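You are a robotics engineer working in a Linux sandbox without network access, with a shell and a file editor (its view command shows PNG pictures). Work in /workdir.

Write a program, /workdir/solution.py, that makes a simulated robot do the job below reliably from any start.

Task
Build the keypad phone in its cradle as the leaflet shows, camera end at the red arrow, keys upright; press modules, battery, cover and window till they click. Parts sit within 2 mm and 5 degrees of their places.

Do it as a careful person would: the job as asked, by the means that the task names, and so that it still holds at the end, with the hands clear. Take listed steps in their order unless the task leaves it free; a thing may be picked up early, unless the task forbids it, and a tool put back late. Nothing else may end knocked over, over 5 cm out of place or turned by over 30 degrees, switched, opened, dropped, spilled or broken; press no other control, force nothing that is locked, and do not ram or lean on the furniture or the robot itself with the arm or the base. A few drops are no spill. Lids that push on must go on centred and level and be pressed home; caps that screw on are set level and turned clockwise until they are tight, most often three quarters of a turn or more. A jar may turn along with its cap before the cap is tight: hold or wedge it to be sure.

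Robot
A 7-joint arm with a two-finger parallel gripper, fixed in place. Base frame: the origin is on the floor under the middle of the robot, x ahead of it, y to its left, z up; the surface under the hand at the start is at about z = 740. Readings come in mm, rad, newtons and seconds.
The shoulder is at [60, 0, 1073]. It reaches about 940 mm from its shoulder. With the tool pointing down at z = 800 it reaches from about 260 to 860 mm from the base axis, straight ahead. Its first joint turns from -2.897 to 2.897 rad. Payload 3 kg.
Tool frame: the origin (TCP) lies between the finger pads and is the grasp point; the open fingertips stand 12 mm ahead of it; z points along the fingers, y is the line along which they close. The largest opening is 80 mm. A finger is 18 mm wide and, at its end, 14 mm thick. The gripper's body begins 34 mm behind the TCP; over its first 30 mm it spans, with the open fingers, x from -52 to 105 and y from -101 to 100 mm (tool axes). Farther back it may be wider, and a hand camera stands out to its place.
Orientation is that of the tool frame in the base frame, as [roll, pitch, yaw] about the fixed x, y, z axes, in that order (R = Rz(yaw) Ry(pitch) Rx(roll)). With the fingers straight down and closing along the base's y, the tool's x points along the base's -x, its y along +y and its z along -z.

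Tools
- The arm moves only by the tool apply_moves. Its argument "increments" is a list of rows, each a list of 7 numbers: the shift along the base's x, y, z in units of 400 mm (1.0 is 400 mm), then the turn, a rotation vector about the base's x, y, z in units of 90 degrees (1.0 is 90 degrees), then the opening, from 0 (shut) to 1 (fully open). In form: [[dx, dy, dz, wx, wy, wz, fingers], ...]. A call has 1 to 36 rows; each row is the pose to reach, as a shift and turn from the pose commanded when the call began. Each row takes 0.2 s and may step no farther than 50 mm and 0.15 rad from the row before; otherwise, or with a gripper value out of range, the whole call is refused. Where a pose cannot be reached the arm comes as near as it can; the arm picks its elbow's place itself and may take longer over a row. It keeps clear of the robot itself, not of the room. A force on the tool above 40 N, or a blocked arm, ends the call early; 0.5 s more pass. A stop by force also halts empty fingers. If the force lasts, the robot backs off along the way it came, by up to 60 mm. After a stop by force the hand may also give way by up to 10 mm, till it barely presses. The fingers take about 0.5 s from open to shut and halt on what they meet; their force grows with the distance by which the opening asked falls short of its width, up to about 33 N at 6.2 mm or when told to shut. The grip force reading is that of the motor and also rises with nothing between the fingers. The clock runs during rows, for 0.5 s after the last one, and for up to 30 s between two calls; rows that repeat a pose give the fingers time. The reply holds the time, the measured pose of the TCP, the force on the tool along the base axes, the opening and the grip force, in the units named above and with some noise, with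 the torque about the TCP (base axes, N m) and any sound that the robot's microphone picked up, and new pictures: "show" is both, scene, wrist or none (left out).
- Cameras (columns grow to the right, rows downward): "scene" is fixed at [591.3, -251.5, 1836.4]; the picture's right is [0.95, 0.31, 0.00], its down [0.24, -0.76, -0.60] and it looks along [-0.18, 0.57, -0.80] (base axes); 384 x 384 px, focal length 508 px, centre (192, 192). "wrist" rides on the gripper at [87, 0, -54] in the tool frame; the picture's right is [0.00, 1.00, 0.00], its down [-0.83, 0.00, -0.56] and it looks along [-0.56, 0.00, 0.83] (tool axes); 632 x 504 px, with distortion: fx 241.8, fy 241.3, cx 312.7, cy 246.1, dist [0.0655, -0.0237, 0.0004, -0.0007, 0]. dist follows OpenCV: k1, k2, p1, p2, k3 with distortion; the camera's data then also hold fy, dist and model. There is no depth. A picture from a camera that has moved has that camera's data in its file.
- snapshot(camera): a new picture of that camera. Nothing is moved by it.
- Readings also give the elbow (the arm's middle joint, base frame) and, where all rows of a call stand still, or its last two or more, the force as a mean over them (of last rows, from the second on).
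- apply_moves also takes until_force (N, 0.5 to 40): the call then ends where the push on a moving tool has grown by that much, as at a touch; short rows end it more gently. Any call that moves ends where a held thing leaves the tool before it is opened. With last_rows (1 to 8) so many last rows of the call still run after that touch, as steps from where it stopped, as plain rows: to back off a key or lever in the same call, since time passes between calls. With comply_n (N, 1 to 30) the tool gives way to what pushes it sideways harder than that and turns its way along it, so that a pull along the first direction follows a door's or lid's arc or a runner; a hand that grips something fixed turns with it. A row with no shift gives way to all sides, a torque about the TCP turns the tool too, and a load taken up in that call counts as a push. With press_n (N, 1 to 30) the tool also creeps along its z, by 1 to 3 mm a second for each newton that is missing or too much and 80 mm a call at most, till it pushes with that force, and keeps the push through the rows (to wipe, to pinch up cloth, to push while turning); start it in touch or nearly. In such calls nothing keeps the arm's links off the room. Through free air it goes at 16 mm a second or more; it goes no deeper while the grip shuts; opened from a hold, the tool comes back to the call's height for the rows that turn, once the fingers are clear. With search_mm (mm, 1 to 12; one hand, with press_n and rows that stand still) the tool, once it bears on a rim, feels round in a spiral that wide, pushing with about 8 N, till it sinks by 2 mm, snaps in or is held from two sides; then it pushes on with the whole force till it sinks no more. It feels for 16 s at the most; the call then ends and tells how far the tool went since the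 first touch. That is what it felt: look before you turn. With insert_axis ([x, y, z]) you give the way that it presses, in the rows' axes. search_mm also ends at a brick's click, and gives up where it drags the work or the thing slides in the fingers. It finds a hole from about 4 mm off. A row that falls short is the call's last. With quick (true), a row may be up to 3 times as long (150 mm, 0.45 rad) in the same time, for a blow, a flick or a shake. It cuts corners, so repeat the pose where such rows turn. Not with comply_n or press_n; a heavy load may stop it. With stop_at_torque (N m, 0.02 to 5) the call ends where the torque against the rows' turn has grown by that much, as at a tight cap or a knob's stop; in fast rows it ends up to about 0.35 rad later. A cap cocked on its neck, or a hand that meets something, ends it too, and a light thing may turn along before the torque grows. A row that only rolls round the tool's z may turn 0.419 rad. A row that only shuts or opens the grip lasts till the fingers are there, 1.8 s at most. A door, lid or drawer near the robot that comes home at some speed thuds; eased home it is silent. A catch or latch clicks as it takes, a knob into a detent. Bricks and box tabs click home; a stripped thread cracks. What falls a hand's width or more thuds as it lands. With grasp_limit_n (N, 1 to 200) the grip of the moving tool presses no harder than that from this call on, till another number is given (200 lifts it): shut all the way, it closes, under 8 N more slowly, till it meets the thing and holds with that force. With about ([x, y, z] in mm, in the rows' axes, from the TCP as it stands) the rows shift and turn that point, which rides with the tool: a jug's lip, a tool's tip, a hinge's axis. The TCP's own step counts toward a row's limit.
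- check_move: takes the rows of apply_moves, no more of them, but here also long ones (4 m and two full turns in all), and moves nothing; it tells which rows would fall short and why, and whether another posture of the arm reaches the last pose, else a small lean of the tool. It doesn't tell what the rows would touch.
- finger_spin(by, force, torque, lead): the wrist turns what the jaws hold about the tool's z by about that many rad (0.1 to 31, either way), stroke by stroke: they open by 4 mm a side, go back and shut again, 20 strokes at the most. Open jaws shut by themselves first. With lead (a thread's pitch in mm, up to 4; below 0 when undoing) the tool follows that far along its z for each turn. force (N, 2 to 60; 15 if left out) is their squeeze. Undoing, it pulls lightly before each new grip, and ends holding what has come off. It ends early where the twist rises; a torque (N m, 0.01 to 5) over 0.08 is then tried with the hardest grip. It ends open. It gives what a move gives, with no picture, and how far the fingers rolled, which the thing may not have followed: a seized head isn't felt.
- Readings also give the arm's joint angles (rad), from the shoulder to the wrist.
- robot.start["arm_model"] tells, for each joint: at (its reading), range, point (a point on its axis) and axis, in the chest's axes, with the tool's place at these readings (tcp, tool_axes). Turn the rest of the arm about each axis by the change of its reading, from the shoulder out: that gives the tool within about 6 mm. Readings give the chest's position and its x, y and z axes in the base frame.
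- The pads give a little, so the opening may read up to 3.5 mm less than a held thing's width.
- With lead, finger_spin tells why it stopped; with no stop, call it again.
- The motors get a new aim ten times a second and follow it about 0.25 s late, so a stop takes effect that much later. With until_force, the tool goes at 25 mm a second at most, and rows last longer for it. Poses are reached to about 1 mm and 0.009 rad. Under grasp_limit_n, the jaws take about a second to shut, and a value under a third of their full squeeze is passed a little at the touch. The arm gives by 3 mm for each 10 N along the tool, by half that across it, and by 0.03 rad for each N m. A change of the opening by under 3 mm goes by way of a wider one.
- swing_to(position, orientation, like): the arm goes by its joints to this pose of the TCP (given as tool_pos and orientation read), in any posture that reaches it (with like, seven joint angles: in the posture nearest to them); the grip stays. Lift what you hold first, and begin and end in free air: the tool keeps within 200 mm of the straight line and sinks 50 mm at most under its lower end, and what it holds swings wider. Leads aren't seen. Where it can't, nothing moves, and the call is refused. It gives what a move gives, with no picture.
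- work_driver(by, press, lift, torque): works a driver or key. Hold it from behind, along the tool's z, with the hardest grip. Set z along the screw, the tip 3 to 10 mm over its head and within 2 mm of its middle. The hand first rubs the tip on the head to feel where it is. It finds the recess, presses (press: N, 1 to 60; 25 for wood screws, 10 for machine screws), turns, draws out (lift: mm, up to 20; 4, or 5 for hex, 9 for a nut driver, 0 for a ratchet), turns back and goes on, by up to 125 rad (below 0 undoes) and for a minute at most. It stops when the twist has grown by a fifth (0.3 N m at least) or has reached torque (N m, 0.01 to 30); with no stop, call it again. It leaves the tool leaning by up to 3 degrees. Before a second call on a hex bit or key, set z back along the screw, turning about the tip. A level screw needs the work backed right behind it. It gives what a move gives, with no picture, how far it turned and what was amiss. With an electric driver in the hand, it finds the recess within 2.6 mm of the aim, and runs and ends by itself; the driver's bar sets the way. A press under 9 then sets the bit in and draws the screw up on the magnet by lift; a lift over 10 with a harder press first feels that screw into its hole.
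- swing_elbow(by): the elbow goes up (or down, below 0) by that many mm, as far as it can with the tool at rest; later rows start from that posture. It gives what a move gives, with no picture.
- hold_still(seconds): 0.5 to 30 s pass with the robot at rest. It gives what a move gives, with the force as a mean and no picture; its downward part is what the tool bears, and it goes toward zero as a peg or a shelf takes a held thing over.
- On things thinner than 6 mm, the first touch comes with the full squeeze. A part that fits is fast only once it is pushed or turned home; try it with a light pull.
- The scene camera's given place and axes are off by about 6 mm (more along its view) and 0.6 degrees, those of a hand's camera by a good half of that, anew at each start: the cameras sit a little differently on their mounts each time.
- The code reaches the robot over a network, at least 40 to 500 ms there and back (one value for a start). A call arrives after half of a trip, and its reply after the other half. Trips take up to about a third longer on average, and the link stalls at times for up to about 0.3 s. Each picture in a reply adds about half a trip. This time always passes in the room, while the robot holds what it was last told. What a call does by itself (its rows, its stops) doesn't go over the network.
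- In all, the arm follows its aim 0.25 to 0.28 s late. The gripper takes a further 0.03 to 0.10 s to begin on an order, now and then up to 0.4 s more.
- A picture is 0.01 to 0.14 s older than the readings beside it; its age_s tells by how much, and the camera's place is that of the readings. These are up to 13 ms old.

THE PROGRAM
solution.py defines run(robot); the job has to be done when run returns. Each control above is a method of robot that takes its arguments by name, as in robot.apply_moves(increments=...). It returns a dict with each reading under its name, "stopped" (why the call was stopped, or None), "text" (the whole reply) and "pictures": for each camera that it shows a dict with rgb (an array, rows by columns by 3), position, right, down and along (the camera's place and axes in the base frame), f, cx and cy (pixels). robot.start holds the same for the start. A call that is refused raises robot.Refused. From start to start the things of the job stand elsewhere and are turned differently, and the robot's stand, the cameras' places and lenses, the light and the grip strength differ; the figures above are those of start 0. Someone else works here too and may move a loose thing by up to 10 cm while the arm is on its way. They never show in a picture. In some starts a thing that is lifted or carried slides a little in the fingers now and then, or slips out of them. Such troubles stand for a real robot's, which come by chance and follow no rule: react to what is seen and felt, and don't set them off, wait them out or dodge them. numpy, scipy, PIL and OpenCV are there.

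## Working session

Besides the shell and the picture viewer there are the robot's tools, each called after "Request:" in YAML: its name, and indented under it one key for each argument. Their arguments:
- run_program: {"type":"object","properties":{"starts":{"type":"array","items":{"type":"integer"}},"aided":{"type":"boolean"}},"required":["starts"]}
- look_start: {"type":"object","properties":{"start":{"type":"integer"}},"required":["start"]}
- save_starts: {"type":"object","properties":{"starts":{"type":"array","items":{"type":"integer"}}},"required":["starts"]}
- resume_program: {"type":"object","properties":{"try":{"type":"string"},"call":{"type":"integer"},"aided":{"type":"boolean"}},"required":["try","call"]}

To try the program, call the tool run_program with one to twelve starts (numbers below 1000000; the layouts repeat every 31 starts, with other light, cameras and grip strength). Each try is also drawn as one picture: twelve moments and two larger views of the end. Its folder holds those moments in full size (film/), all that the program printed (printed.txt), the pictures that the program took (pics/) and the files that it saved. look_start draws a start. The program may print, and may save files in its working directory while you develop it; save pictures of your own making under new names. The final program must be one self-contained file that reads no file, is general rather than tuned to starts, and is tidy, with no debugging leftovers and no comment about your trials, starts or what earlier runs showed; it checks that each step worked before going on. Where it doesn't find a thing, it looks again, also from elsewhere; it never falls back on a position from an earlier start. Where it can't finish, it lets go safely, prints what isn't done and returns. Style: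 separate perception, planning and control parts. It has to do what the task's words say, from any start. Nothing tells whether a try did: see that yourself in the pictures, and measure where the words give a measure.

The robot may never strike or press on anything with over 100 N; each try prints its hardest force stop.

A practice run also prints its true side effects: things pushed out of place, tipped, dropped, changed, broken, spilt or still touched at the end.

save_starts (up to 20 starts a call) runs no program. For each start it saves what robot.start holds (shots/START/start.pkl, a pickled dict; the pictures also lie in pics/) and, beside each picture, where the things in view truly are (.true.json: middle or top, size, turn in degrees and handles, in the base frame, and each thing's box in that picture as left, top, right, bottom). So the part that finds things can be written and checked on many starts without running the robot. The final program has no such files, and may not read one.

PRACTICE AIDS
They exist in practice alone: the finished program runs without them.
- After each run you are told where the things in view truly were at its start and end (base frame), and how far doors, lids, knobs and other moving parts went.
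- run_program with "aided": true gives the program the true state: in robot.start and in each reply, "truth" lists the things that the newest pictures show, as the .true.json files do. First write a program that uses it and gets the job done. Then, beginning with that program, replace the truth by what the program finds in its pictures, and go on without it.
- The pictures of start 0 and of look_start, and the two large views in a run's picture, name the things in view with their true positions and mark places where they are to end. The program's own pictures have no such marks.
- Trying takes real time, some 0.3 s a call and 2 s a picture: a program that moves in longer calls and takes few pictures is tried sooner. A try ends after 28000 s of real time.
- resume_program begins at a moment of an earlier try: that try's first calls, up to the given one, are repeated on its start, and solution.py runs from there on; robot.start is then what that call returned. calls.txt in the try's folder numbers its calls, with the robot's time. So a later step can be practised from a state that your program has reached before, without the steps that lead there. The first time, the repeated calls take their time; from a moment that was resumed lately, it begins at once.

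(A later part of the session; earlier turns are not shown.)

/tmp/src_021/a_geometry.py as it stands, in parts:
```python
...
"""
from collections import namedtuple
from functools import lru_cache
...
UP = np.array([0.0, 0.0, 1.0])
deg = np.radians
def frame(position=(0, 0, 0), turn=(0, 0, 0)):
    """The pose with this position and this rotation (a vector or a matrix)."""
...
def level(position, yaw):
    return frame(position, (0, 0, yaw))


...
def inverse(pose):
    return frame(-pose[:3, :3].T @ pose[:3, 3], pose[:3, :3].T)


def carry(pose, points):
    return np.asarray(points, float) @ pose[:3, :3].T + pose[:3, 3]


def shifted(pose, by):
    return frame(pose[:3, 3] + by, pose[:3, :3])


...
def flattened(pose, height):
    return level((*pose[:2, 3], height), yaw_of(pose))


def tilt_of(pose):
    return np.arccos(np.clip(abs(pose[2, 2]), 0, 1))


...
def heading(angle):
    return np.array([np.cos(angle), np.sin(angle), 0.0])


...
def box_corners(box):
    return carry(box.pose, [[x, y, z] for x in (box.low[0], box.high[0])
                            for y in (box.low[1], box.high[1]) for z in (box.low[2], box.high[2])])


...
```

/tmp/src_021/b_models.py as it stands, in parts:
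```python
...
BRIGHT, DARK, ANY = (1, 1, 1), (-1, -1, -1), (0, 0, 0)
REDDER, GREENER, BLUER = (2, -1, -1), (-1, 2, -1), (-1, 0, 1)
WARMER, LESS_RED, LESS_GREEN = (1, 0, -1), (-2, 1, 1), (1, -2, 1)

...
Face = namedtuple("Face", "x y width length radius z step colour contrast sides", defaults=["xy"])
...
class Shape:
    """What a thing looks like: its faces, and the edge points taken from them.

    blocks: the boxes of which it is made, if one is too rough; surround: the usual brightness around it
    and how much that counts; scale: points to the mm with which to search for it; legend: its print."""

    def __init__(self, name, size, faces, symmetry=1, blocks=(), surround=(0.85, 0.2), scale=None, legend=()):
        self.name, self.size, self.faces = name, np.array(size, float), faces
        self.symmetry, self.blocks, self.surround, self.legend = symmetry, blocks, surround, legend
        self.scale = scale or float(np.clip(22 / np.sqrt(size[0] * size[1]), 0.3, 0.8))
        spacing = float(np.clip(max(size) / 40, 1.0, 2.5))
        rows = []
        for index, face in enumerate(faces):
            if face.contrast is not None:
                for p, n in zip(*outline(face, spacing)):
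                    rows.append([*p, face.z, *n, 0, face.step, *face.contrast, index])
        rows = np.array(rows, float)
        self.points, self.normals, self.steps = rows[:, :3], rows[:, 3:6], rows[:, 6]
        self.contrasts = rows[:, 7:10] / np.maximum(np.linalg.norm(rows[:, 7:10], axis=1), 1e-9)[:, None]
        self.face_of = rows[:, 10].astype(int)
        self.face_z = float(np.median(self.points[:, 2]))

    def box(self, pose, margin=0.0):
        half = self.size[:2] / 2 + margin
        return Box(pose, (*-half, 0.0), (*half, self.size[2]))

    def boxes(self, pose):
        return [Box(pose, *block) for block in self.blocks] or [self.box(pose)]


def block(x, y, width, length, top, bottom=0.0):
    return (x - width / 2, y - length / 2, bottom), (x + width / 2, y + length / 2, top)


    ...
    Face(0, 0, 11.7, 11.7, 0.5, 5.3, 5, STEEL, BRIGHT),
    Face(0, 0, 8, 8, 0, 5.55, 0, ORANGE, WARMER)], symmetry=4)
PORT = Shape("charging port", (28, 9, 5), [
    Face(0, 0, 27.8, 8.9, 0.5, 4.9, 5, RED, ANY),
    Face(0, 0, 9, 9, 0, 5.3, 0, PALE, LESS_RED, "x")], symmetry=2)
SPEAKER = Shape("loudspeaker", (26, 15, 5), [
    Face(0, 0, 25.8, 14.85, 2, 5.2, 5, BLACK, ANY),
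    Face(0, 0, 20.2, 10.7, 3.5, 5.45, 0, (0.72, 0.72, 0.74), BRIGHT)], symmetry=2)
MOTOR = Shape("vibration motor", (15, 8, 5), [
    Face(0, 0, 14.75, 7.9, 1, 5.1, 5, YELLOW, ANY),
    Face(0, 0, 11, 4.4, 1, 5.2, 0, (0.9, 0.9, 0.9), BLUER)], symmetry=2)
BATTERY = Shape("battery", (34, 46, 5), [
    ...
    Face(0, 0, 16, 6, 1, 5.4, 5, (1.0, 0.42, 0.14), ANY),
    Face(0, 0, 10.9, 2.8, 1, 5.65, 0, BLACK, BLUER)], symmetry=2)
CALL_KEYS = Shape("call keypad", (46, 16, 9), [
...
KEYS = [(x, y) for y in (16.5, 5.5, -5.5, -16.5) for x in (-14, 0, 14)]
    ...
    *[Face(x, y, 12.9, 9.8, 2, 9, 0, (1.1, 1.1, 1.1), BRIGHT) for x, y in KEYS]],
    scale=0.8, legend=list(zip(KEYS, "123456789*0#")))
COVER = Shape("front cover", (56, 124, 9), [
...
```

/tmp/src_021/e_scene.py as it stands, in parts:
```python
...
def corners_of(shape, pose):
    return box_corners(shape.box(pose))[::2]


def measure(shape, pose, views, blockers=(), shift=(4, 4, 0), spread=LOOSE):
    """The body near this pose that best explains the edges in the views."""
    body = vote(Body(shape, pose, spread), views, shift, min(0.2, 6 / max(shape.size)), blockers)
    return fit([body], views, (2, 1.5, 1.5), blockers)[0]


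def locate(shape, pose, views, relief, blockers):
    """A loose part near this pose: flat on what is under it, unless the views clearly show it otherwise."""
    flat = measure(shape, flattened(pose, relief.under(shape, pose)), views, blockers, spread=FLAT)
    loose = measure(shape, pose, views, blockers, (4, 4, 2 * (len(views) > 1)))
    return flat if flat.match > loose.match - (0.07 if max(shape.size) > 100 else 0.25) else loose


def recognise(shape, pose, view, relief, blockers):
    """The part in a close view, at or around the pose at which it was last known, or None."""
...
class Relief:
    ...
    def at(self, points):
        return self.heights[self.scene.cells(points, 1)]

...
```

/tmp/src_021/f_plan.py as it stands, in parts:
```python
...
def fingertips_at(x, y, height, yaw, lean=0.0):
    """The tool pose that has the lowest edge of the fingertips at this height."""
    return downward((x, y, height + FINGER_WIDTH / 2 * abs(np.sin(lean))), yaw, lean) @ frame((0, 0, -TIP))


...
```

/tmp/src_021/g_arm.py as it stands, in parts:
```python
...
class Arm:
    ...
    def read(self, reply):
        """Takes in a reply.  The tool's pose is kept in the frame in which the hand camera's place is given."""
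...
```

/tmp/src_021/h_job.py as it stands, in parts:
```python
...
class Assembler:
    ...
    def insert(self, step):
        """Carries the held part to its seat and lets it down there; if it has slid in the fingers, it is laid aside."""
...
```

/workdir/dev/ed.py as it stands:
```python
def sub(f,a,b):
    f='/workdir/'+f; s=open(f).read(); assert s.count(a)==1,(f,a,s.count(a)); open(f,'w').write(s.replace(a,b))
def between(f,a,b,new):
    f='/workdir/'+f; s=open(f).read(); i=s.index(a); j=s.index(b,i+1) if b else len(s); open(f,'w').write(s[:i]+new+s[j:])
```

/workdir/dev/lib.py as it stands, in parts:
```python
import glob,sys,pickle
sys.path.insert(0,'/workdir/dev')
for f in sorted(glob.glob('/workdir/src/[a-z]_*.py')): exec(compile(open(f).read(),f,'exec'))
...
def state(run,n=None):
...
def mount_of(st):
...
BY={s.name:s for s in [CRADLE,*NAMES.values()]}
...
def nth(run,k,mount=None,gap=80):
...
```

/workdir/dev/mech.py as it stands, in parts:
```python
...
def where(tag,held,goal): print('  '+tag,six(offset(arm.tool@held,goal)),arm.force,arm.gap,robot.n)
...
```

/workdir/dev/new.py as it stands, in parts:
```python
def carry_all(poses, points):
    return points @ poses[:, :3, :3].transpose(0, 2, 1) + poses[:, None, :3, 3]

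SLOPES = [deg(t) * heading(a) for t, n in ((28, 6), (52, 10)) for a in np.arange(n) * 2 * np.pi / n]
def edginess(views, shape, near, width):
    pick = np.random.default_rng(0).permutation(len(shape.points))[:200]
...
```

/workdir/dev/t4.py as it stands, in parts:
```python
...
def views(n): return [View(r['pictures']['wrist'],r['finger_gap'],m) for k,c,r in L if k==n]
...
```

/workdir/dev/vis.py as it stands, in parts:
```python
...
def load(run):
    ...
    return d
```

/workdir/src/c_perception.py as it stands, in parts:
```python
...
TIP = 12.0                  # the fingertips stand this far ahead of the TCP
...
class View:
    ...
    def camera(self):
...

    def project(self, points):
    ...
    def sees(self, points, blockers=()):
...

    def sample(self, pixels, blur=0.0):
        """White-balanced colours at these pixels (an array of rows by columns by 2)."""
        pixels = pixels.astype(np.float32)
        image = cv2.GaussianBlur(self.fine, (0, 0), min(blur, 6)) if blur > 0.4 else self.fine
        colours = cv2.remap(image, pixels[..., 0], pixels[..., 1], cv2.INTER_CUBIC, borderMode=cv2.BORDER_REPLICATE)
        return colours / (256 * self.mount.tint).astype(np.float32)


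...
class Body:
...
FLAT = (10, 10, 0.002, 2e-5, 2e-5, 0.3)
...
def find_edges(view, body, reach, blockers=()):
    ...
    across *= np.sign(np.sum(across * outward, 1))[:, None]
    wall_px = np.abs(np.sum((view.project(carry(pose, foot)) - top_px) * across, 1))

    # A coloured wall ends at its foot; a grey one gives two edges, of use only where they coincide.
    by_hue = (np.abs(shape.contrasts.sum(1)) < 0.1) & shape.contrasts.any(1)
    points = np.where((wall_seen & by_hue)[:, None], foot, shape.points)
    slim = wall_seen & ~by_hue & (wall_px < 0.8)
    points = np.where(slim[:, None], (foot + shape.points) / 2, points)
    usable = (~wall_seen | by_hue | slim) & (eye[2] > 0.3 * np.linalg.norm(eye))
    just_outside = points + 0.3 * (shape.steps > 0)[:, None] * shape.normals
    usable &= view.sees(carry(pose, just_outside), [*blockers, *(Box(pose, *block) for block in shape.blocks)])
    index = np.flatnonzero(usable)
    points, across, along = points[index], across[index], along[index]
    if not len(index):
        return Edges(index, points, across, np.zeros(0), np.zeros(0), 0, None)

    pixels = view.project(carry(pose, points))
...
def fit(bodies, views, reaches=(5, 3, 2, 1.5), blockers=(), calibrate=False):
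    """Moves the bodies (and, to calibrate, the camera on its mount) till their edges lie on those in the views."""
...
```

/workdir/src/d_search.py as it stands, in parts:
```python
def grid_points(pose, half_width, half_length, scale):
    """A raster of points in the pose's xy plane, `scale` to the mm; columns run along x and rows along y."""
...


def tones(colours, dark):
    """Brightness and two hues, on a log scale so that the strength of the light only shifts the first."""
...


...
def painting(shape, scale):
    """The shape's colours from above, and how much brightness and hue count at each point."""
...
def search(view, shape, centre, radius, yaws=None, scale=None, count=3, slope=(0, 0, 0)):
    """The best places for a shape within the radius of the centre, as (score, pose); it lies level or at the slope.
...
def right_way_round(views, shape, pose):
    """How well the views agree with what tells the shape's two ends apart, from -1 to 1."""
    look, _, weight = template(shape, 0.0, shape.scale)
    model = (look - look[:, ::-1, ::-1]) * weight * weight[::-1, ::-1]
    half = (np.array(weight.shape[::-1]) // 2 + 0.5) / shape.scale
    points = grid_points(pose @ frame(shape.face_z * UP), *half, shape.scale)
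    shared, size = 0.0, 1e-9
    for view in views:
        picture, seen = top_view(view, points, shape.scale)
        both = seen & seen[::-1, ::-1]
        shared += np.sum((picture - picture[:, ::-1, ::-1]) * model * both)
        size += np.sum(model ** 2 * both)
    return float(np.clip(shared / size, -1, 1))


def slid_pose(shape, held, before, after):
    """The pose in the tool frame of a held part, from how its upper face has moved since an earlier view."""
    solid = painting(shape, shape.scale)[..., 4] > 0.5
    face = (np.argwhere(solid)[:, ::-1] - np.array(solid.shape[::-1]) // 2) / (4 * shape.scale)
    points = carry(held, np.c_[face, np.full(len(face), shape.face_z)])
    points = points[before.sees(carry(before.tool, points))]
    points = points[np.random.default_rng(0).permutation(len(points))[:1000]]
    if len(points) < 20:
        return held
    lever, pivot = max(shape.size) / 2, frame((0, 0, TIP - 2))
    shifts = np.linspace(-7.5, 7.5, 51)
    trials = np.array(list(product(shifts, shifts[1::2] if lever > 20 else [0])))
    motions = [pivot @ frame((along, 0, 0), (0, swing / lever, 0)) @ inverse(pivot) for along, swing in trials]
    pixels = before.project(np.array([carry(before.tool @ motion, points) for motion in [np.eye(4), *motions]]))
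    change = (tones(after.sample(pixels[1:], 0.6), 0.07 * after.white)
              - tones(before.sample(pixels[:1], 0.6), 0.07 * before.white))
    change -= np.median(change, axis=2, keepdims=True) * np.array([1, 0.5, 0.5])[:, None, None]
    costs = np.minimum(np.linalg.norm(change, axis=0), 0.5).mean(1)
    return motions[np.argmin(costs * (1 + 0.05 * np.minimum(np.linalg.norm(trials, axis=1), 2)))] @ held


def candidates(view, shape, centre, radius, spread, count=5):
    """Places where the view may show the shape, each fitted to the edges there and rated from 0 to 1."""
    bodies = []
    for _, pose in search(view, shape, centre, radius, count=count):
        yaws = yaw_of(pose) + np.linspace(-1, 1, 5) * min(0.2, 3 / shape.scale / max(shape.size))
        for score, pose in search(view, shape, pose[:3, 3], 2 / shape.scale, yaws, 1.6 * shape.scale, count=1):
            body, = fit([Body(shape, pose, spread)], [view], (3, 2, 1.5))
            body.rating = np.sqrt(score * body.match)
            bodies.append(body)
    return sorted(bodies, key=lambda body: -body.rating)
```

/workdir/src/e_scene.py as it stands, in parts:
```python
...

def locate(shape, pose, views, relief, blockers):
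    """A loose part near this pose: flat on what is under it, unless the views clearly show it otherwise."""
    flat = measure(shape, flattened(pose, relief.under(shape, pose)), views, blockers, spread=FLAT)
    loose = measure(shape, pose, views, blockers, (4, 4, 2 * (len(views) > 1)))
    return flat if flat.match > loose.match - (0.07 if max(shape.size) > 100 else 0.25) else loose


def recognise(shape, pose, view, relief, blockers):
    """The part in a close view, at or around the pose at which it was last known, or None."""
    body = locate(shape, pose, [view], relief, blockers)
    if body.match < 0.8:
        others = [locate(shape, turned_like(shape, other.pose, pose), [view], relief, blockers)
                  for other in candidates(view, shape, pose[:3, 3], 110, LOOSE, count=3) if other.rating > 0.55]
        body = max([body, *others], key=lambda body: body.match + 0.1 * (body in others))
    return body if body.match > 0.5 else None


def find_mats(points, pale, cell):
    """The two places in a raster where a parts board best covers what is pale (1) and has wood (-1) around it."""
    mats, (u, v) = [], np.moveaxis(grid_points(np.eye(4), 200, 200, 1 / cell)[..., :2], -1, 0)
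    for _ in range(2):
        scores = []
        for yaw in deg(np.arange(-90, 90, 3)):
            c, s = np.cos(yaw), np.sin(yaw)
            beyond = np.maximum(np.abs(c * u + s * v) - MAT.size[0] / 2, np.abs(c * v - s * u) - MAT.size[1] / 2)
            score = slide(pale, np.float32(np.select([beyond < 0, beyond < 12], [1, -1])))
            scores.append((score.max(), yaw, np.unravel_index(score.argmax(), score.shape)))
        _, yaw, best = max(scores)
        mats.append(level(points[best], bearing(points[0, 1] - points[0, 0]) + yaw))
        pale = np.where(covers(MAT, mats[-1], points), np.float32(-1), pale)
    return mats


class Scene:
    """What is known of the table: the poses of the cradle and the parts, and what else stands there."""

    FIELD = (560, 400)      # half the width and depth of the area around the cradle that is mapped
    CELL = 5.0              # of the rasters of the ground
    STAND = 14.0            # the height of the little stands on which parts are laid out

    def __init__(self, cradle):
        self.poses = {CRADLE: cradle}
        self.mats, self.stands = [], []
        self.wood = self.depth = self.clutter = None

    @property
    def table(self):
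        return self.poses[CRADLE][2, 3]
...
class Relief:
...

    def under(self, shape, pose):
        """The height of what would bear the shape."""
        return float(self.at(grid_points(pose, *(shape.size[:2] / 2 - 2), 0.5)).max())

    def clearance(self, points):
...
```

```bash
cd /workdir/runs/021_start27 && ls | head -30; sed -n 138,165p calls.txt | cut -c1-220; sed -n 461,479p calls.txt | cut -c1-200; grep -n "pop\|snap" log.txt | cut -c1-60 | tr '\n' ' '; sed -n 38,58p log.txt | cut -c1-170; grep -l "pop" ../0*/log.txt
```

```text
calls.txt
film
film.png
log.txt
pics
printed.txt
solution.py
state104.pkl
state12.pkl
state132.pkl
state51.pkl
state69.pkl
state709.pkl
138 364.0 s apply_moves
139 368.9 s apply_moves
140 370.9 s apply_moves
141 372.3 s apply_moves
142 373.6 s apply_moves
143 374.9 s apply_moves
144 376.5 s apply_moves
145 378.1 s apply_moves
146 379.8 s apply_moves
147 381.3 s apply_moves
148 382.9 s apply_moves
149 384.4 s apply_moves
150 385.9 s apply_moves
151 387.6 s apply_moves
152 389.1 s apply_moves
153 391.4 s apply_moves
154 392.9 s apply_moves
155 395.1 s apply_moves
156 397.9 s apply_moves
157 403.9 s apply_moves
158 405.3 s apply_moves
159 406.9 s apply_moves
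160 408.5 s apply_moves
161 410.0 s apply_moves
162 411.6 s apply_moves
163 413.1 s apply_moves
164 414.7 s apply_moves
165 416.8 s apply_moves
461 1041.0 s apply_moves
462 1043.6 s apply_moves
463 1046.0 s apply_moves
464 1047.9 s apply_moves
465 1049.2 s apply_moves
466 1050.6 s apply_moves
467 1052.0 s apply_moves
468 1053.4 s apply_moves
469 1054.8 s apply_moves
470 1056.2 s apply_moves
471 1057.5 s apply_moves
472 1058.8 s apply_moves
473 1060.4 s apply_moves
474 1061.9 s apply_moves
475 1063.4 s apply_moves
476 1065.0 s apply_moves
477 1066.7 s apply_moves
478 1069.2 s apply_moves
479 1070.8 s apply_moves
28:   #65 heard: snap 41:   #100 heard: snap 54:   #128 heard: snap 65:   #150 heard: pop 68:   #162 heard: snap 158:   #466 heard: pop 159:   #477 heard: snap 183:   #554 heard: pop 184:   #565 heard: snap 205:   #634 heard: pop 206:   #639 heard: snap 223:   #697 heard: pop 227:   #707 heard: snap    base shell m0.76 moved 0.01 0.01 0.6
87/34 bear_down  f4.6/3 z+4.62 side -0.5 -0.6
92/36 inspect [-0.07 -0.12 1.83 | -88.6 -6.1 1.7] m0.86 lift2.31 T[415.0, 486.0] y-45.0 t0 z[755.0, 760.0]
   #100 heard: snap
100/36 bear_down SNAP f0.3/12 z+0.38 side 0.3 0.1
104/38 inspect [-0.09 0.18 1.05 | 76.0 8.1 11.8] m0.96 lift1.50 T[415.0, 486.0] y-45.0 t0 z[754.0, 759.0]
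104/38 do charging port True t=278 cpu=39

105/39 recognise loudspeaker (264.4 620.3 754.7 y-45.1 t0.0) -> (264.5 620.4 753.9 y-44.6 t0.0) m0.95 T[265.0, 620.0] y-45.0 t0 z[754.0, 759.0]
105/39 choose_grip at(0 0 3.6) yaw-0 lean0 room3.0 True
109/41 grasp True (264.4 620.4 753.9 y-44.8 t0.0) gap13.9 m0.45 [-0.57 0.09 0.17 | -5.2 -2.1 -2.5] free m1.00 [-0.96 0.00 0.02 | 2.4 0.7 -3.3]
110/42 slid_pose 0.00 [0.00 0.00 0.00 | -0.0 -0.0 -0.0]
   base shell m0.83 moved -0.20 0.24 0.8
117/42 bear_down  f4.5/3 z+2.61 side -0.6 -0.4
   base shell m0.94 moved 0.51 -0.54 -0.6
122/44 inspect [0.01 0.37 1.54 | -0.6 -4.4 15.7] m0.92 lift1.60 T[473.0, 543.0] y-44.0 t0 z[755.0, 760.0]
   #128 heard: snap
128/44 bear_down SNAP f-0.2/12 z+0.96 side -0.2 -0.3
   base shell m0.90 moved 0.06 0.36 0.8
132/46 inspect [0.00 0.06 0.23 | -14.4 -4.7 13.6] m0.88 lift0.39 T[473.0, 543.0] y-44.0 t0 z[754.0, 759.0]
132/46 do loudspeaker True t=346 cpu=42
../021_start27/log.txt
```

```bash
cd /workdir/runs && python - <<'E'
import re,glob,collections,numpy as np
M=collections.defaultdict(list); I=collections.defaultdict(list)
for d in sorted(glob.glob('01[89]_*')+glob.glob('02[01]_*')):
    seen=set(); name=None; last=None
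    for l in open(d+'/log.txt'):
        r=re.match(r'\d+/(\d+) recognise (.*?) \((\S+) (\S+) (\S+) y(\S+) t(\S+)\) -> \((\S+) (\S+) (\S+) y(\S+) t(\S+)\) m(\S+) T\[(\S+), (\S+)\] y(\S+) t(\S+)',l)
        if r:
            g=r.groups(); name=g[1]
            if name not in seen:
                seen.add(name); a=np.array(g[2:],float)
                M[name].append((np.hypot(a[0]-a[5],a[1]-a[6]),a[2]-a[7],abs(a[3]-a[8]),a[4],a[9],a[10],a[-1]))
        r=re.search(r'inspect .* m(\S+) lift',l)
        if r: last=float(r.group(1))
        r=re.search(r' do (.*) True',l)
        if r: I[r.group(1)].append(last)
np.set_printoptions(precision=2,suppress=True,linewidth=170)
for k,v in M.items():
    v=np.array(v); s=v[v[:,0]<8]
    print(k[-9:].ljust(9),len(v),len(s),'d',np.percentile(s[:,0],[50,90,100]),'dz',np.percentile(s[:,1],[0,50,100]),'yaw',np.percentile(s[:,2],[90,100]),'m',np.percentile(s[:,5],[0,10,50]),'seat m',np.percentile(I[k],[0,10,50]))
for k in ('back shell','front cover'): print(k,[(a[3],a[4],a[6]) for a in np.array(M[k]).round(1).tolist() if a[4] or a[6]])
E
```

```text
Traceback (most recent call last):
  File "<stdin>", line 5, in <module>
FileNotFoundError: [Errno 2] No such file or directory: '018_start0/log.txt'
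```

```bash
cd /workdir/runs && cat > ../dev/t41.py <<'E'
import re,glob,collections,numpy as np
M=collections.defaultdict(list); I=collections.defaultdict(list)
for d in sorted(glob.glob('/workdir/runs/019_*')+glob.glob('/workdir/runs/02[01]_*')):
    seen=set(); name=None; last=None
    for l in open(d+'/log.txt'):
        r=re.match(r'\d+/(\d+) recognise (.*?) \((\S+) (\S+) (\S+) y(\S+) t(\S+)\) -> \((\S+) (\S+) (\S+) y(\S+) t(\S+)\) m(\S+) T\[(\S+), (\S+)\] y(\S+) t(\S+)',l)
        if r:
            g=r.groups(); name=g[1]
            if name not in seen:
                seen.add(name); a=np.array(g[2:],float)
                M[name].append((np.hypot(a[0]-a[5],a[1]-a[6]),a[2]-a[7],abs(a[3]-a[8]),a[4],a[9],a[10],a[-1]))
        r=re.search(r'inspect .* m(\S+) lift',l)
        if r: last=float(r.group(1))
        r=re.search(r' do (.*) True',l)
        if r: I[r.group(1)].append(last)
np.set_printoptions(precision=2,suppress=True,linewidth=170)
for k,v in M.items():
    v=np.array(v); s=v[v[:,0]<8]
    print(k[-9:].ljust(9),len(v),len(s),'d',np.percentile(s[:,0],[50,90,100]),'dz',np.percentile(s[:,1],[0,50,100]),'yaw',np.percentile(s[:,2],[90,100]),'m',np.percentile(s[:,5],[0,10,50]),'seat m',np.percentile(I[k],[0,10,50]))
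for k in ('back shell','front cover'): print(k,[(a[3],a[4],a[6]) for a in np.array(M[k]).round(1).tolist() if a[4] or a[6]])
E
python ../dev/t41.py
```

```text
ack shell 24 24 d [0.45 0.64 0.86] dz [-0.3  0.4  1.5] yaw [0.27 0.4 ] m [0.89 0.92 0.98] seat m [0.87 0.94 0.98]
camera    24 24 d [0.39 1.07 2.27] dz [-0.3  0.   1.4] yaw [2.28 2.9 ] m [0.7  0.79 0.88] seat m [0.77 0.85 0.93]
ging port 24 24 d [0.42 0.82 1.84] dz [-0.7 -0.   1. ] yaw [0.8 1.5] m [0.86 0.86 0.98] seat m [0.84 0.89 0.95]
udspeaker 24 24 d [0.36 0.7  1.08] dz [-0.4  0.1  0.8] yaw [0.47 0.8 ] m [0.86 0.93 0.96] seat m [0.77 0.83 0.88]
ion motor 24 24 d [0.7  1.5  1.97] dz [-1.5  -0.65 -0.1 ] yaw [5.25 9.1 ] m [0.98 1.   1.  ] seat m [0.9  0.91 0.98]
battery   23 23 d [0.36 0.69 1.44] dz [-0.5  0.2  1.2] yaw [0.1 0.2] m [0.86 0.92 0.97] seat m [0.84 0.85 0.87]
ain board 23 23 d [0.36 0.8  0.9 ] dz [-0.1  0.2  0.7] yaw [0.28 0.4 ] m [0.62 0.74 0.87] seat m [0.6  0.69 0.82]
earpiece  23 23 d [0.85 2.96 4.84] dz [-0.9 -0.2  9.9] yaw [4.14 5.2 ] m [0.6  0.86 1.  ] seat m [0.88 0.9  0.94]
display   22 21 d [0.5  0.85 1.13] dz [-2.2 -0.2  0.3] yaw [0.4 0.8] m [0.89 0.92 0.96] seat m [0.64 0.7  0.83]
ll keypad 22 22 d [0.5  0.72 0.94] dz [-0.5  0.   0.3] yaw [0.29 0.6 ] m [0.97 0.98 1.  ] seat m [0.94 0.96 0.98]
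er keypad 20 20 d [0.38 0.58 1.17] dz [-0.1   0.15  0.6 ] yaw [0.1 3.6] m [0.81 0.99 1.  ] seat m [0.77 0.96 0.98]
ont cover 18 17 d [0.32 0.87 1.9 ] dz [-1.7 -0.2  0. ] yaw [0.1 0.2] m [0.9  0.93 0.98] seat m [0.81 0.87 0.94]
en window 17 17 d [0.64 0.85 1.08] dz [-0.8 -0.1  0.2] yaw [0.2 0.2] m [0.98 1.   1.  ] seat m [0.73 0.83 0.92]
back shell [(0.1, 0.2, 0.0), (1.0, 0.1, 0.0), (0.2, 0.1, 0.0), (0.5, 0.4, 0.0), (2.9, 2.4, 3.0), (4.9, 5.0, 5.0), (6.7, 7.2, 7.0)]
front cover [(0.4, 0.3, 0.0), (0.1, 0.1, 0.0), (0.1, 0.3, 0.0), (5.2, 5.4, 5.0)]
```

```bash
cd /workdir && cp -r src /tmp/src_022 && cat > /tmp/ed1.py <<'E'
import sys; sys.path.insert(0,'/workdir/dev')
from ed import *
# geometry
sub('src/a_geometry.py','np.clip(abs(pose[2, 2]), 0, 1)','np.clip(pose[2, 2], -1, 1)')
sub('src/a_geometry.py','''def shifted(pose, by):''','''def carry_all(poses, points):
    return points @ poses[:, :3, :3].transpose(0, 2, 1) + poses[:, None, :3, 3]


def shifted(pose, by):''')
sub('src/a_geometry.py','''def tilt_of(pose):''','''def apart(pose, other):
    """The distance between two poses, seen from above."""
    return np.hypot(*(pose - other)[:2, 3])


def tilt_of(pose):''')
sub('src/a_geometry.py','from collections import namedtuple','from collections import Counter, namedtuple')
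# models
f='src/b_models.py'
sub(f,'''WARMER, LESS_RED, LESS_GREEN = (1, 0, -1), (-2, 1, 1), (1, -2, 1)''','''WARMER, YELLOWER, LESS_RED, LESS_GREEN = (1, 0, -1), (1, 1, -2), (-2, 1, 1), (1, -2, 1)''')
between(f,'    blocks: the boxes of which','        spacing = ','''    blocks: the boxes of which it is made, if one is too rough; surround: the usual brightness around it
    and how much that counts; scale: points to the mm with which to search for it; legend: its print;
    flank: the contrast of its plain sides, if it is so small that it may come to lie on one."""

    def __init__(self, name, size, faces, symmetry=1, blocks=(), surround=(0.85, 0.2), scale=None, legend=(), flank=None):
        self.name, self.size, self.faces, self.symmetry = name, np.array(size, float), faces, symmetry
        self.blocks, self.surround, self.legend, self.flank = blocks, surround, legend, flank
        self.scale = scale or float(np.clip(22 / np.sqrt(size[0] * size[1]), 0.3, 0.8))
''')
sub(f,'''def block(x, y,''','''@lru_cache(maxsize=20)
def blanks(shape):
    """The plain boxes that a small part looks like on its side and on its back, with the rolls that bring it there."""
    width, length, height = shape.size
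    ways = [((width, height, length), (np.pi / 2, -np.pi / 2)), ((width, length, height), (np.pi,))] if shape.flank else []
    return [(Shape(shape.name, (x, y, z), [Face(0, 0, x, y, 0.5, z, z, shape.faces[0].colour, shape.flank)], 2), rolls)
            for (x, y, z), rolls in ways]


def block(x, y,''')
sub(f,'ORANGE, WARMER)], symmetry=4)','ORANGE, WARMER)], symmetry=4, flank=ANY)')
sub(f,'LESS_RED, "x")], symmetry=2)','LESS_RED, "x")], symmetry=2, flank=REDDER)')
sub(f,'(0.72, 0.72, 0.74), BRIGHT)], symmetry=2)','(0.72, 0.72, 0.74), BRIGHT)], symmetry=2, flank=DARK)')
sub(f,'(0.9, 0.9, 0.9), BLUER)], symmetry=2)','(0.9, 0.9, 0.9), BLUER)], symmetry=2, flank=YELLOWER)')
sub(f,'BLACK, BLUER)], symmetry=2)','BLACK, BLUER)], symmetry=2, flank=REDDER)')
sub(f,'''legend=list(zip(KEYS, "123456789*0#")))''','''legend=[((x, y + (2.3 if sign == "*" else 0.3)), sign) for (x, y), sign in zip(KEYS, "123456789*0+")])''')
# search
f='src/d_search.py'
sub(f,'''    shared, size = 0.0, 1e-9
    for view in views:
''','''    shared, size = 0.0, 1e-9
    for view in (view for view in views if view.faces(pose)):
''')
sub('src/c_perception.py','''    def sample(self,''','''    def faces(self, pose):
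        """Whether the camera looks onto the upper side of something at this pose, and not just along it."""
        ray = self.camera[:3, 3] - pose[:3, 3]
        return ray @ pose[:3, 2] > 0.3 * np.linalg.norm(ray)

    def sample(self,''')
sub('src/c_perception.py','(eye[2] > 0.3 * np.linalg.norm(eye))','view.faces(pose)')
between(f,'def slid_pose','def candidates','''def slid_pose(shape, held, before, after):
    """The pose in the tool frame of a held part, from how its upper face has moved since an earlier view."""
    solid = painting(shape, shape.scale)[..., 4] > 0.5
    face = (np.argwhere(solid)[:, ::-1] - np.array(solid.shape[::-1]) // 2) / (4 * shape.scale)
    face = np.c_[face, np.full(len(face), shape.face_z)]
    face = face[before.sees(carry(before.tool @ held, face))]
    face = face[np.random.default_rng(0).permutation(len(face))[:1000]]
    if len(face) < 20:
        return held
    lever, pivot = max(shape.size) / 2, frame((0, 0, TIP - 2))
    shifts = np.linspace(-7.5, 7.5, 51)
    poses = [held] + [pivot @ frame((along, 0, 0), (0, swing / lever, 0)) @ inverse(pivot) @ held
                      for along, swing in product(shifts, shifts[1::2] if lever > 20 else [0])]
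    pixels = before.project(carry_all(before.tool @ np.array(poses), face))
    change = (tones(after.sample(pixels, 0.6), 0.07 * after.white)
              - tones(before.sample(pixels[:1], 0.6), 0.07 * before.white))
    # The light falls differently once the hand has turned, so an even rise across the face doesn't count.
    change[0] -= change[0] @ np.linalg.pinv(face).T @ face.T
    change[1:] -= np.median(change[1:], axis=2, keepdims=True) / 2
    costs = np.minimum(np.linalg.norm(change, axis=0), 0.5).mean(1)
    return poses[costs.argmin()] if costs.min() < 0.7 * costs[0] else held


''')
open('/workdir/'+f,'a').write('''

SLOPES = [deg(tilt) * heading(2 * np.pi * k / count) for tilt, count in ((28, 6), (52, 10)) for k in range(count)]


def guesses(view, shape, centre, radius):
    """Rough poses in which the view may show a part that has fallen: level, leaning or tumbled; as (score, pose)."""
    rises = [np.linalg.norm(slope) * shape.size[0] for slope in SLOPES]
    leaning = [found for slope, rise in zip(SLOPES, rises) if rise < 45
               for found in search(view, shape, centre + 0.3 * rise * UP, radius, count=1, slope=slope)]
    plain = [found for blank, _ in blanks(shape) for found in search(view, blank, centre, radius, count=1)]
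    return search(view, shape, centre, radius) + sorted(leaning, key=lambda found: -found[0])[:4] + plain


def edginess(views, shape, near, width):
    """A function that rates many poses at once, by the contrast over `width` to either side of the shape's edges."""
    some = np.random.default_rng(0).permutation(len(shape.points))[:200]
    points, normals, contrasts = shape.points[some], shape.normals[some], shape.contrasts[some].astype(np.float32)
    pairs, signed = np.vstack([points - width * normals, points + width * normals]), contrasts.any(1)
    rays = [view.camera[:3, 3] - near for view in views]
    pictures = [cv2.GaussianBlur(view.rgb / view.mount.tint.astype(np.float32), (0, 0),
                                 0.7 * width * view.focal[0] / np.linalg.norm(ray)) for view, ray in zip(views, rays)]

    def rate(poses):
        total = 0
        for view, ray, picture in zip(views, rays, pictures):
            pixels = view.project(carry_all(poses, pairs)).astype(np.float32)
            inner, outer = np.split(cv2.remap(picture, pixels, None, cv2.INTER_LINEAR, borderMode=cv2.BORDER_REPLICATE), 2, 1)
            fall = (inner - outer) / ((inner + outer).mean(-1, keepdims=True) / 2 + 40)
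            response = np.where(signed, np.sum(fall * contrasts, -1), np.linalg.norm(fall, axis=-1))
            total = total + (np.tanh(response / 0.3) @ np.where(signed, 1, 0.4)) * (poses[:, :3, 2] @ ray > 0)
        return total
    return rate


def climb(rate, pose, pivot, spread, rounds=6, brood=100):
    """(rating, pose) at the best that a swarm of poses finds, drawn each round like the best of the round before."""
    chance, centre = np.random.default_rng(0), carry(pose, pivot)
    mean, scatter = np.zeros(6), np.diag(np.square(spread))
    for _ in range(rounds):
        steps = np.vstack([mean, chance.multivariate_normal(mean, scatter, brood - 1, method="cholesky")])
        poses = np.tile(pose, (brood, 1, 1))
        poses[:, :3, :3] = Rotation.from_rotvec(steps[:, 3:]).as_matrix() @ pose[:3, :3]
        poses[:, :3, 3] = centre + steps[:, :3] - poses[:, :3, :3] @ pivot
        ratings = rate(poses)
        best = steps[np.argsort(-ratings)[:brood // 8]]
        scatter = 0.2 * scatter + 0.8 * (best - mean).T @ (best - mean) / len(best)
        mean = best.mean(0)
    return ratings.max(), poses[ratings.argmax()]


def pinpoint(shape, poses, views):
    """The body that best explains the edges in views from several sides, starting from rough poses."""
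    near, pivot, spread = poses[0][:3, 3], shape.face_z * UP, np.array([2, 2, 7, 0.2, 0.2, 0.1])
    rough, fine = (edginess(views, shape, near, width) for width in (min(2, shape.size[1] / 5), 0.8))
    best = sorted((climb(rough, pose, pivot, spread) for pose in poses), key=lambda found: -found[0])[:6]
    bodies = [Body(shape, climb(fine, pose, pivot, spread / 2.5)[1], (5, 5, 5, 0.3, 0.3, 0.3)) for _, pose in best]
    return max((fit([body], views, (3, 2, 1.5, 1.5))[0] for body in bodies), key=lambda body: body.match)
''')
f='src/e_scene.py'
between(f,'def locate(','def find_mats','''def recognise(shape, pose, view, relief, blockers):
    """The part in a close view, if it clearly lies flat where it was last known to; else None."""
    ground = relief.under(shape, pose)
    if tilt_of(pose) > 0.03 or abs(pose[2, 3] - ground) > 3:
        return None
    body = measure(shape, flattened(pose, ground), [view], blockers, spread=FLAT)
    sure = body.match > 0.75 and (shape.symmetry > 1 or right_way_round([view], shape, body.pose) > 0.4)
    return body if sure else None


def tumbled(shape, centre, views):
    """The bodies that best explain the views if a small part lies there on its side or on its back."""
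    bodies = []
    for blank, rolls in blanks(shape):
        found = search(views[0], blank, centre, 12, count=2)
        if found and found[0][0] > 0.5:
            box = pinpoint(blank, [pose for _, pose in found], views)
            for roll in rolls:
                pose = box.pose @ frame(blank.size[2] / 2 * UP, (roll, 0, 0)) @ frame(-shape.size[2] / 2 * UP)
                body, = fit([Body(shape, pose, (0.5, 0.5, 0.5, 0.1, 0.05, 0.05))], views, (2, 1.5))
                body.match = box.match - 0.05 if roll == np.pi else (box.match + body.match) / 2 * (body.match > 0.65)
                bodies.append(body)
    return bodies


def examine(shape, poses, views, relief):
    """The part as it may lie at a place, however it has fallen, from close views of that place from several sides."""
    centre = np.r_[poses[0][:2, 3], max(np.median(relief.beneath(shape, poses[0])), relief.scene.table + 8)]
    body = pinpoint(shape, poses + [pose for _, pose in guesses(views[0], shape, centre, 18)], views)
    if shape.symmetry == 1:
        way = right_way_round(views, shape, body.pose)
        body.pose, body.match = body.pose @ level((0, 0, 0), np.pi * (way < 0)), body.match * min(0.5 + 1.5 * abs(way), 1)
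    bodies = [body] + (tumbled(shape, centre, views) if body.match < 0.8 else [])
    for body in bodies:
        sunk = relief.beneath(shape, body.pose).min() - box_corners(shape.box(body.pose))[:, 2].min()
        body.match *= sunk < 3.3 or max(shape.size) > 30
    return max(bodies, key=lambda body: body.match)


''')
sub(f,'''    def under(self, shape, pose):
        """The height of what would bear the shape."""
        return float(self.at(grid_points(pose, *(shape.size[:2] / 2 - 2), 0.5)).max())
''','''    def beneath(self, shape, pose):
        return self.at(grid_points(pose, *(shape.size[:2] / 2 - 2), 0.5))

    def under(self, shape, pose):
        """The height of what would bear the shape."""
        return float(self.beneath(shape, pose).max())
''')
E
python /tmp/ed1.py && cd dev && cat > t31.py <<'E'
from lib import *
import re,time
bad=0;n=0
for d in sorted(glob.glob('/workdir/runs/%s_*'%sys.argv[1])):
    run=os.path.basename(d); m=mount_of(state(run)); out=[]
    for l in open(d+'/log.txt'):
        if ' recognise ' in l: name=re.search(r'recognise (.*?) \(',l).group(1)
        if ' choose_grip ' in l: g=re.search(r'at\((\S+) (\S+) (\S+)\) yaw(\S+)',l).groups()
        if ' grasp True' in l: k=int(l.split()[0].split('/')[1]); gap=float(re.search(r'gap(\S+)',l).group(1))
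        if ' slide_in_hand' in l or ' slid_pose' in l:
            k2=int(l.split()[0].split('/')[1]); x,y,z,yaw=map(float,g); sh=BY[name]
            held=inverse(fingertips_at(x,y,z,deg(yaw))); a,b=nth(run,k,m,gap),nth(run,k2,m,gap)
            mv=lambda p:np.linalg.norm(corners_of(sh,p)-corners_of(sh,held),axis=1).max()
            r=mv(slid_pose(sh,held,a,b)); b.fine=np.roll(b.fine,4,0); r2=mv(slid_pose(sh,held,a,b)); n+=1
            if r>.5 or r2<1.3: out.append('%s %d: %.1f (%.1f)'%(name[-6:],k,r,r2))
    print(run[-2:],' | '.join(out))
print(n)
E
export OMP_NUM_THREADS=1 OPENBLAS_NUM_THREADS=1; (python t31.py 020 > /tmp/a.txt & python t31.py 021 > /tmp/b.txt; wait); cat /tmp/a.txt /tmp/b.txt
```

```text
11 rpiece 64: 0.0 (0.0) |  cover 88: 0.0 (0.0) |  cover 92: 0.0 (0.0)
12  cover 89: 0.0 (0.0) |  cover 93: 0.0 (0.0)
13 g port 23: 0.0 (0.0)
14  shell 11: 0.0 (0.0) |  cover 83: 0.0 (0.0) |  cover 87: 0.0 (0.0)
15  shell 11: 0.0 (0.0) | g port 25: 0.0 (0.0) |  board 57: 0.0 (0.0) | rpiece 63: 0.0 (0.0) |  cover 87: 0.0 (0.0)
16  shell 11: 0.0 (0.0) |  cover 83: 0.0 (0.0) |  cover 87: 0.0 (0.0)
17  shell 11: 0.0 (0.0) |  cover 105: 0.0 (0.0)
18  shell 11: 0.0 (0.0) | rpiece 61: 0.0 (0.0) |  cover 85: 0.0 (0.0)
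19 rpiece 68: 0.0 (0.0) |  cover 92: 0.0 (0.0)
20 g port 41: 0.0 (0.0) | keypad 97: 0.0 (1.2) |  cover 109: 0.0 (0.0)
127
21  shell 11: 0.0 (0.0) | g port 23: 0.0 (0.0) |  cover 100: 0.0 (0.0)
22 rpiece 59: 0.0 (0.0) | isplay 65: 0.0 (0.0) | keypad 71: 0.0 (1.1)
23  shell 11: 0.0 (0.0) |  cover 89: 0.0 (0.0)
24  shell 11: 0.0 (0.0) |  cover 83: 0.0 (0.0)
25  shell 11: 0.0 (0.0) |  cover 83: 0.0 (0.0)
26 keypad 73: 0.0 (1.2) |  cover 85: 0.0 (0.0)
27 
28 peaker 35: 0.0 (0.0) | keypad 103: 0.0 (0.0) | keypad 118: 0.0 (0.0) | keypad 133: 0.0 (0.0) | keypad 148: 0.0 (0.0) | keypad 178: 0.0 (0.0) | keypad 193: 0.0 (0.0)
29  board 59: 0.0 (0.0) |  cover 104: 0.0 (0.0)
30  shell 18: 0.0 (0.0) | isplay 77: 0.0 (0.0)
131
```

```bash
cd /workdir/dev && cat > t42.py <<'E'
from lib import *
import re,collections,inspect
src=open('/workdir/src/d_search.py').read(); src=src[src.index('def slid_pose'):src.index('def candidates')]
exec(src.replace('return poses[costs.argmin()] if costs.min() < 0.7 * costs[0] else held','return poses[costs.argmin()],costs.min()/costs[0]').replace('return held','return held,1'))
R=collections.defaultdict(list)
for d in sorted(glob.glob('/workdir/runs/%s_*'%sys.argv[1])):
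    run=os.path.basename(d); m=mount_of(state(run)); out=[]
    for l in open(d+'/log.txt'):
        if ' recognise ' in l: name=re.search(r'recognise (.*?) \(',l).group(1)
        if ' choose_grip ' in l: g=re.search(r'at\((\S+) (\S+) (\S+)\) yaw(\S+)',l).groups()
        if ' grasp True' in l: k=int(l.split()[0].split('/')[1]); gap=float(re.search(r'gap(\S+)',l).group(1))
        if ' slid_pose' in l:
            k2=int(l.split()[0].split('/')[1]); x,y,z,yaw=map(float,g); sh=BY[name]
            held=inverse(fingertips_at(x,y,z,deg(yaw))); a,b=nth(run,k,m,gap),nth(run,k2,m,gap)
            mv=lambda r:(np.linalg.norm(corners_of(sh,r[0])-corners_of(sh,held),axis=1).max(),r[1])
            r=mv(slid_pose(sh,held,a,b)); b.fine=np.roll(b.fine,4,0); r2=mv(slid_pose(sh,held,a,b)); R[name].append(r+r2)
pickle.dump(R,open('/tmp/sl%s.pkl'%sys.argv[1],'wb'))
E
export OMP_NUM_THREADS=1 OPENBLAS_NUM_THREADS=1; (python t42.py 020 & python t42.py 021; wait); python - <<'E'
import pickle,numpy as np
np.set_printoptions(precision=2,suppress=True,linewidth=170)
A,B=[pickle.load(open('/tmp/sl02%d.pkl'%k,'rb')) for k in (0,1)]
for k in A:
    v=np.array(A[k]+B[k]); f=v[v[:,0]>.7]
    print(k[-8:].ljust(8),len(v),'false',f[:,:2].round(2).tolist()[:6],'shift: mm',np.percentile(v[:,2],[0,50,100]),'ratio',np.percentile(v[:,3],[10,50,90,100]))
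E
```

```text
ck shell 20 false [[0.7, 0.99]] shift: mm [2.28 2.81 3.17] ratio [0.5  0.7  0.91 0.94]
camera   19 false [] shift: mm [2.7 3.  3.3] ratio [0.15 0.21 0.37 0.42]
ing port 20 false [] shift: mm [2.1 2.7 3. ] ratio [0.47 0.63 0.74 0.75]
dspeaker 20 false [] shift: mm [2.4 2.4 2.7] ratio [0.34 0.37 0.49 0.71]
on motor 27 false [] shift: mm [2.4 2.7 3. ] ratio [0.15 0.25 0.32 0.42]
battery  19 false [] shift: mm [2.4  2.89 2.89] ratio [0.29 0.36 0.43 0.46]
in board 19 false [] shift: mm [2.54 2.95 3.37] ratio [0.55 0.61 0.67 0.71]
earpiece 18 false [[0.9, 0.95]] shift: mm [2.1 2.4 2.7] ratio [0.38 0.58 0.76 0.83]
display  18 false [] shift: mm [1.4  2.9  3.19] ratio [0.58 0.62 0.69 0.72]
l keypad 18 false [[2.03, 0.94], [1.52, 0.96], [1.52, 0.97], [3.35, 0.92], [1.52, 0.92]] shift: mm [1.1  2.7  3.17] ratio [0.39 0.49 0.57 0.64]
r keypad 27 false [[5.76, 0.81]] shift: mm [2.4  2.92 4.25] ratio [0.32 0.43 0.72 0.75]
nt cover 19 false [[3.41, 0.97], [1.8, 0.98], [1.22, 0.98], [2.41, 0.98], [2.28, 0.96]] shift: mm [1.96 2.98 4.98] ratio [0.81 0.88 0.97 0.98]
n window 14 false [[0.85, 0.94]] shift: mm [1.63 2.46 2.53] ratio [0.49 0.59 0.68 0.69]
```

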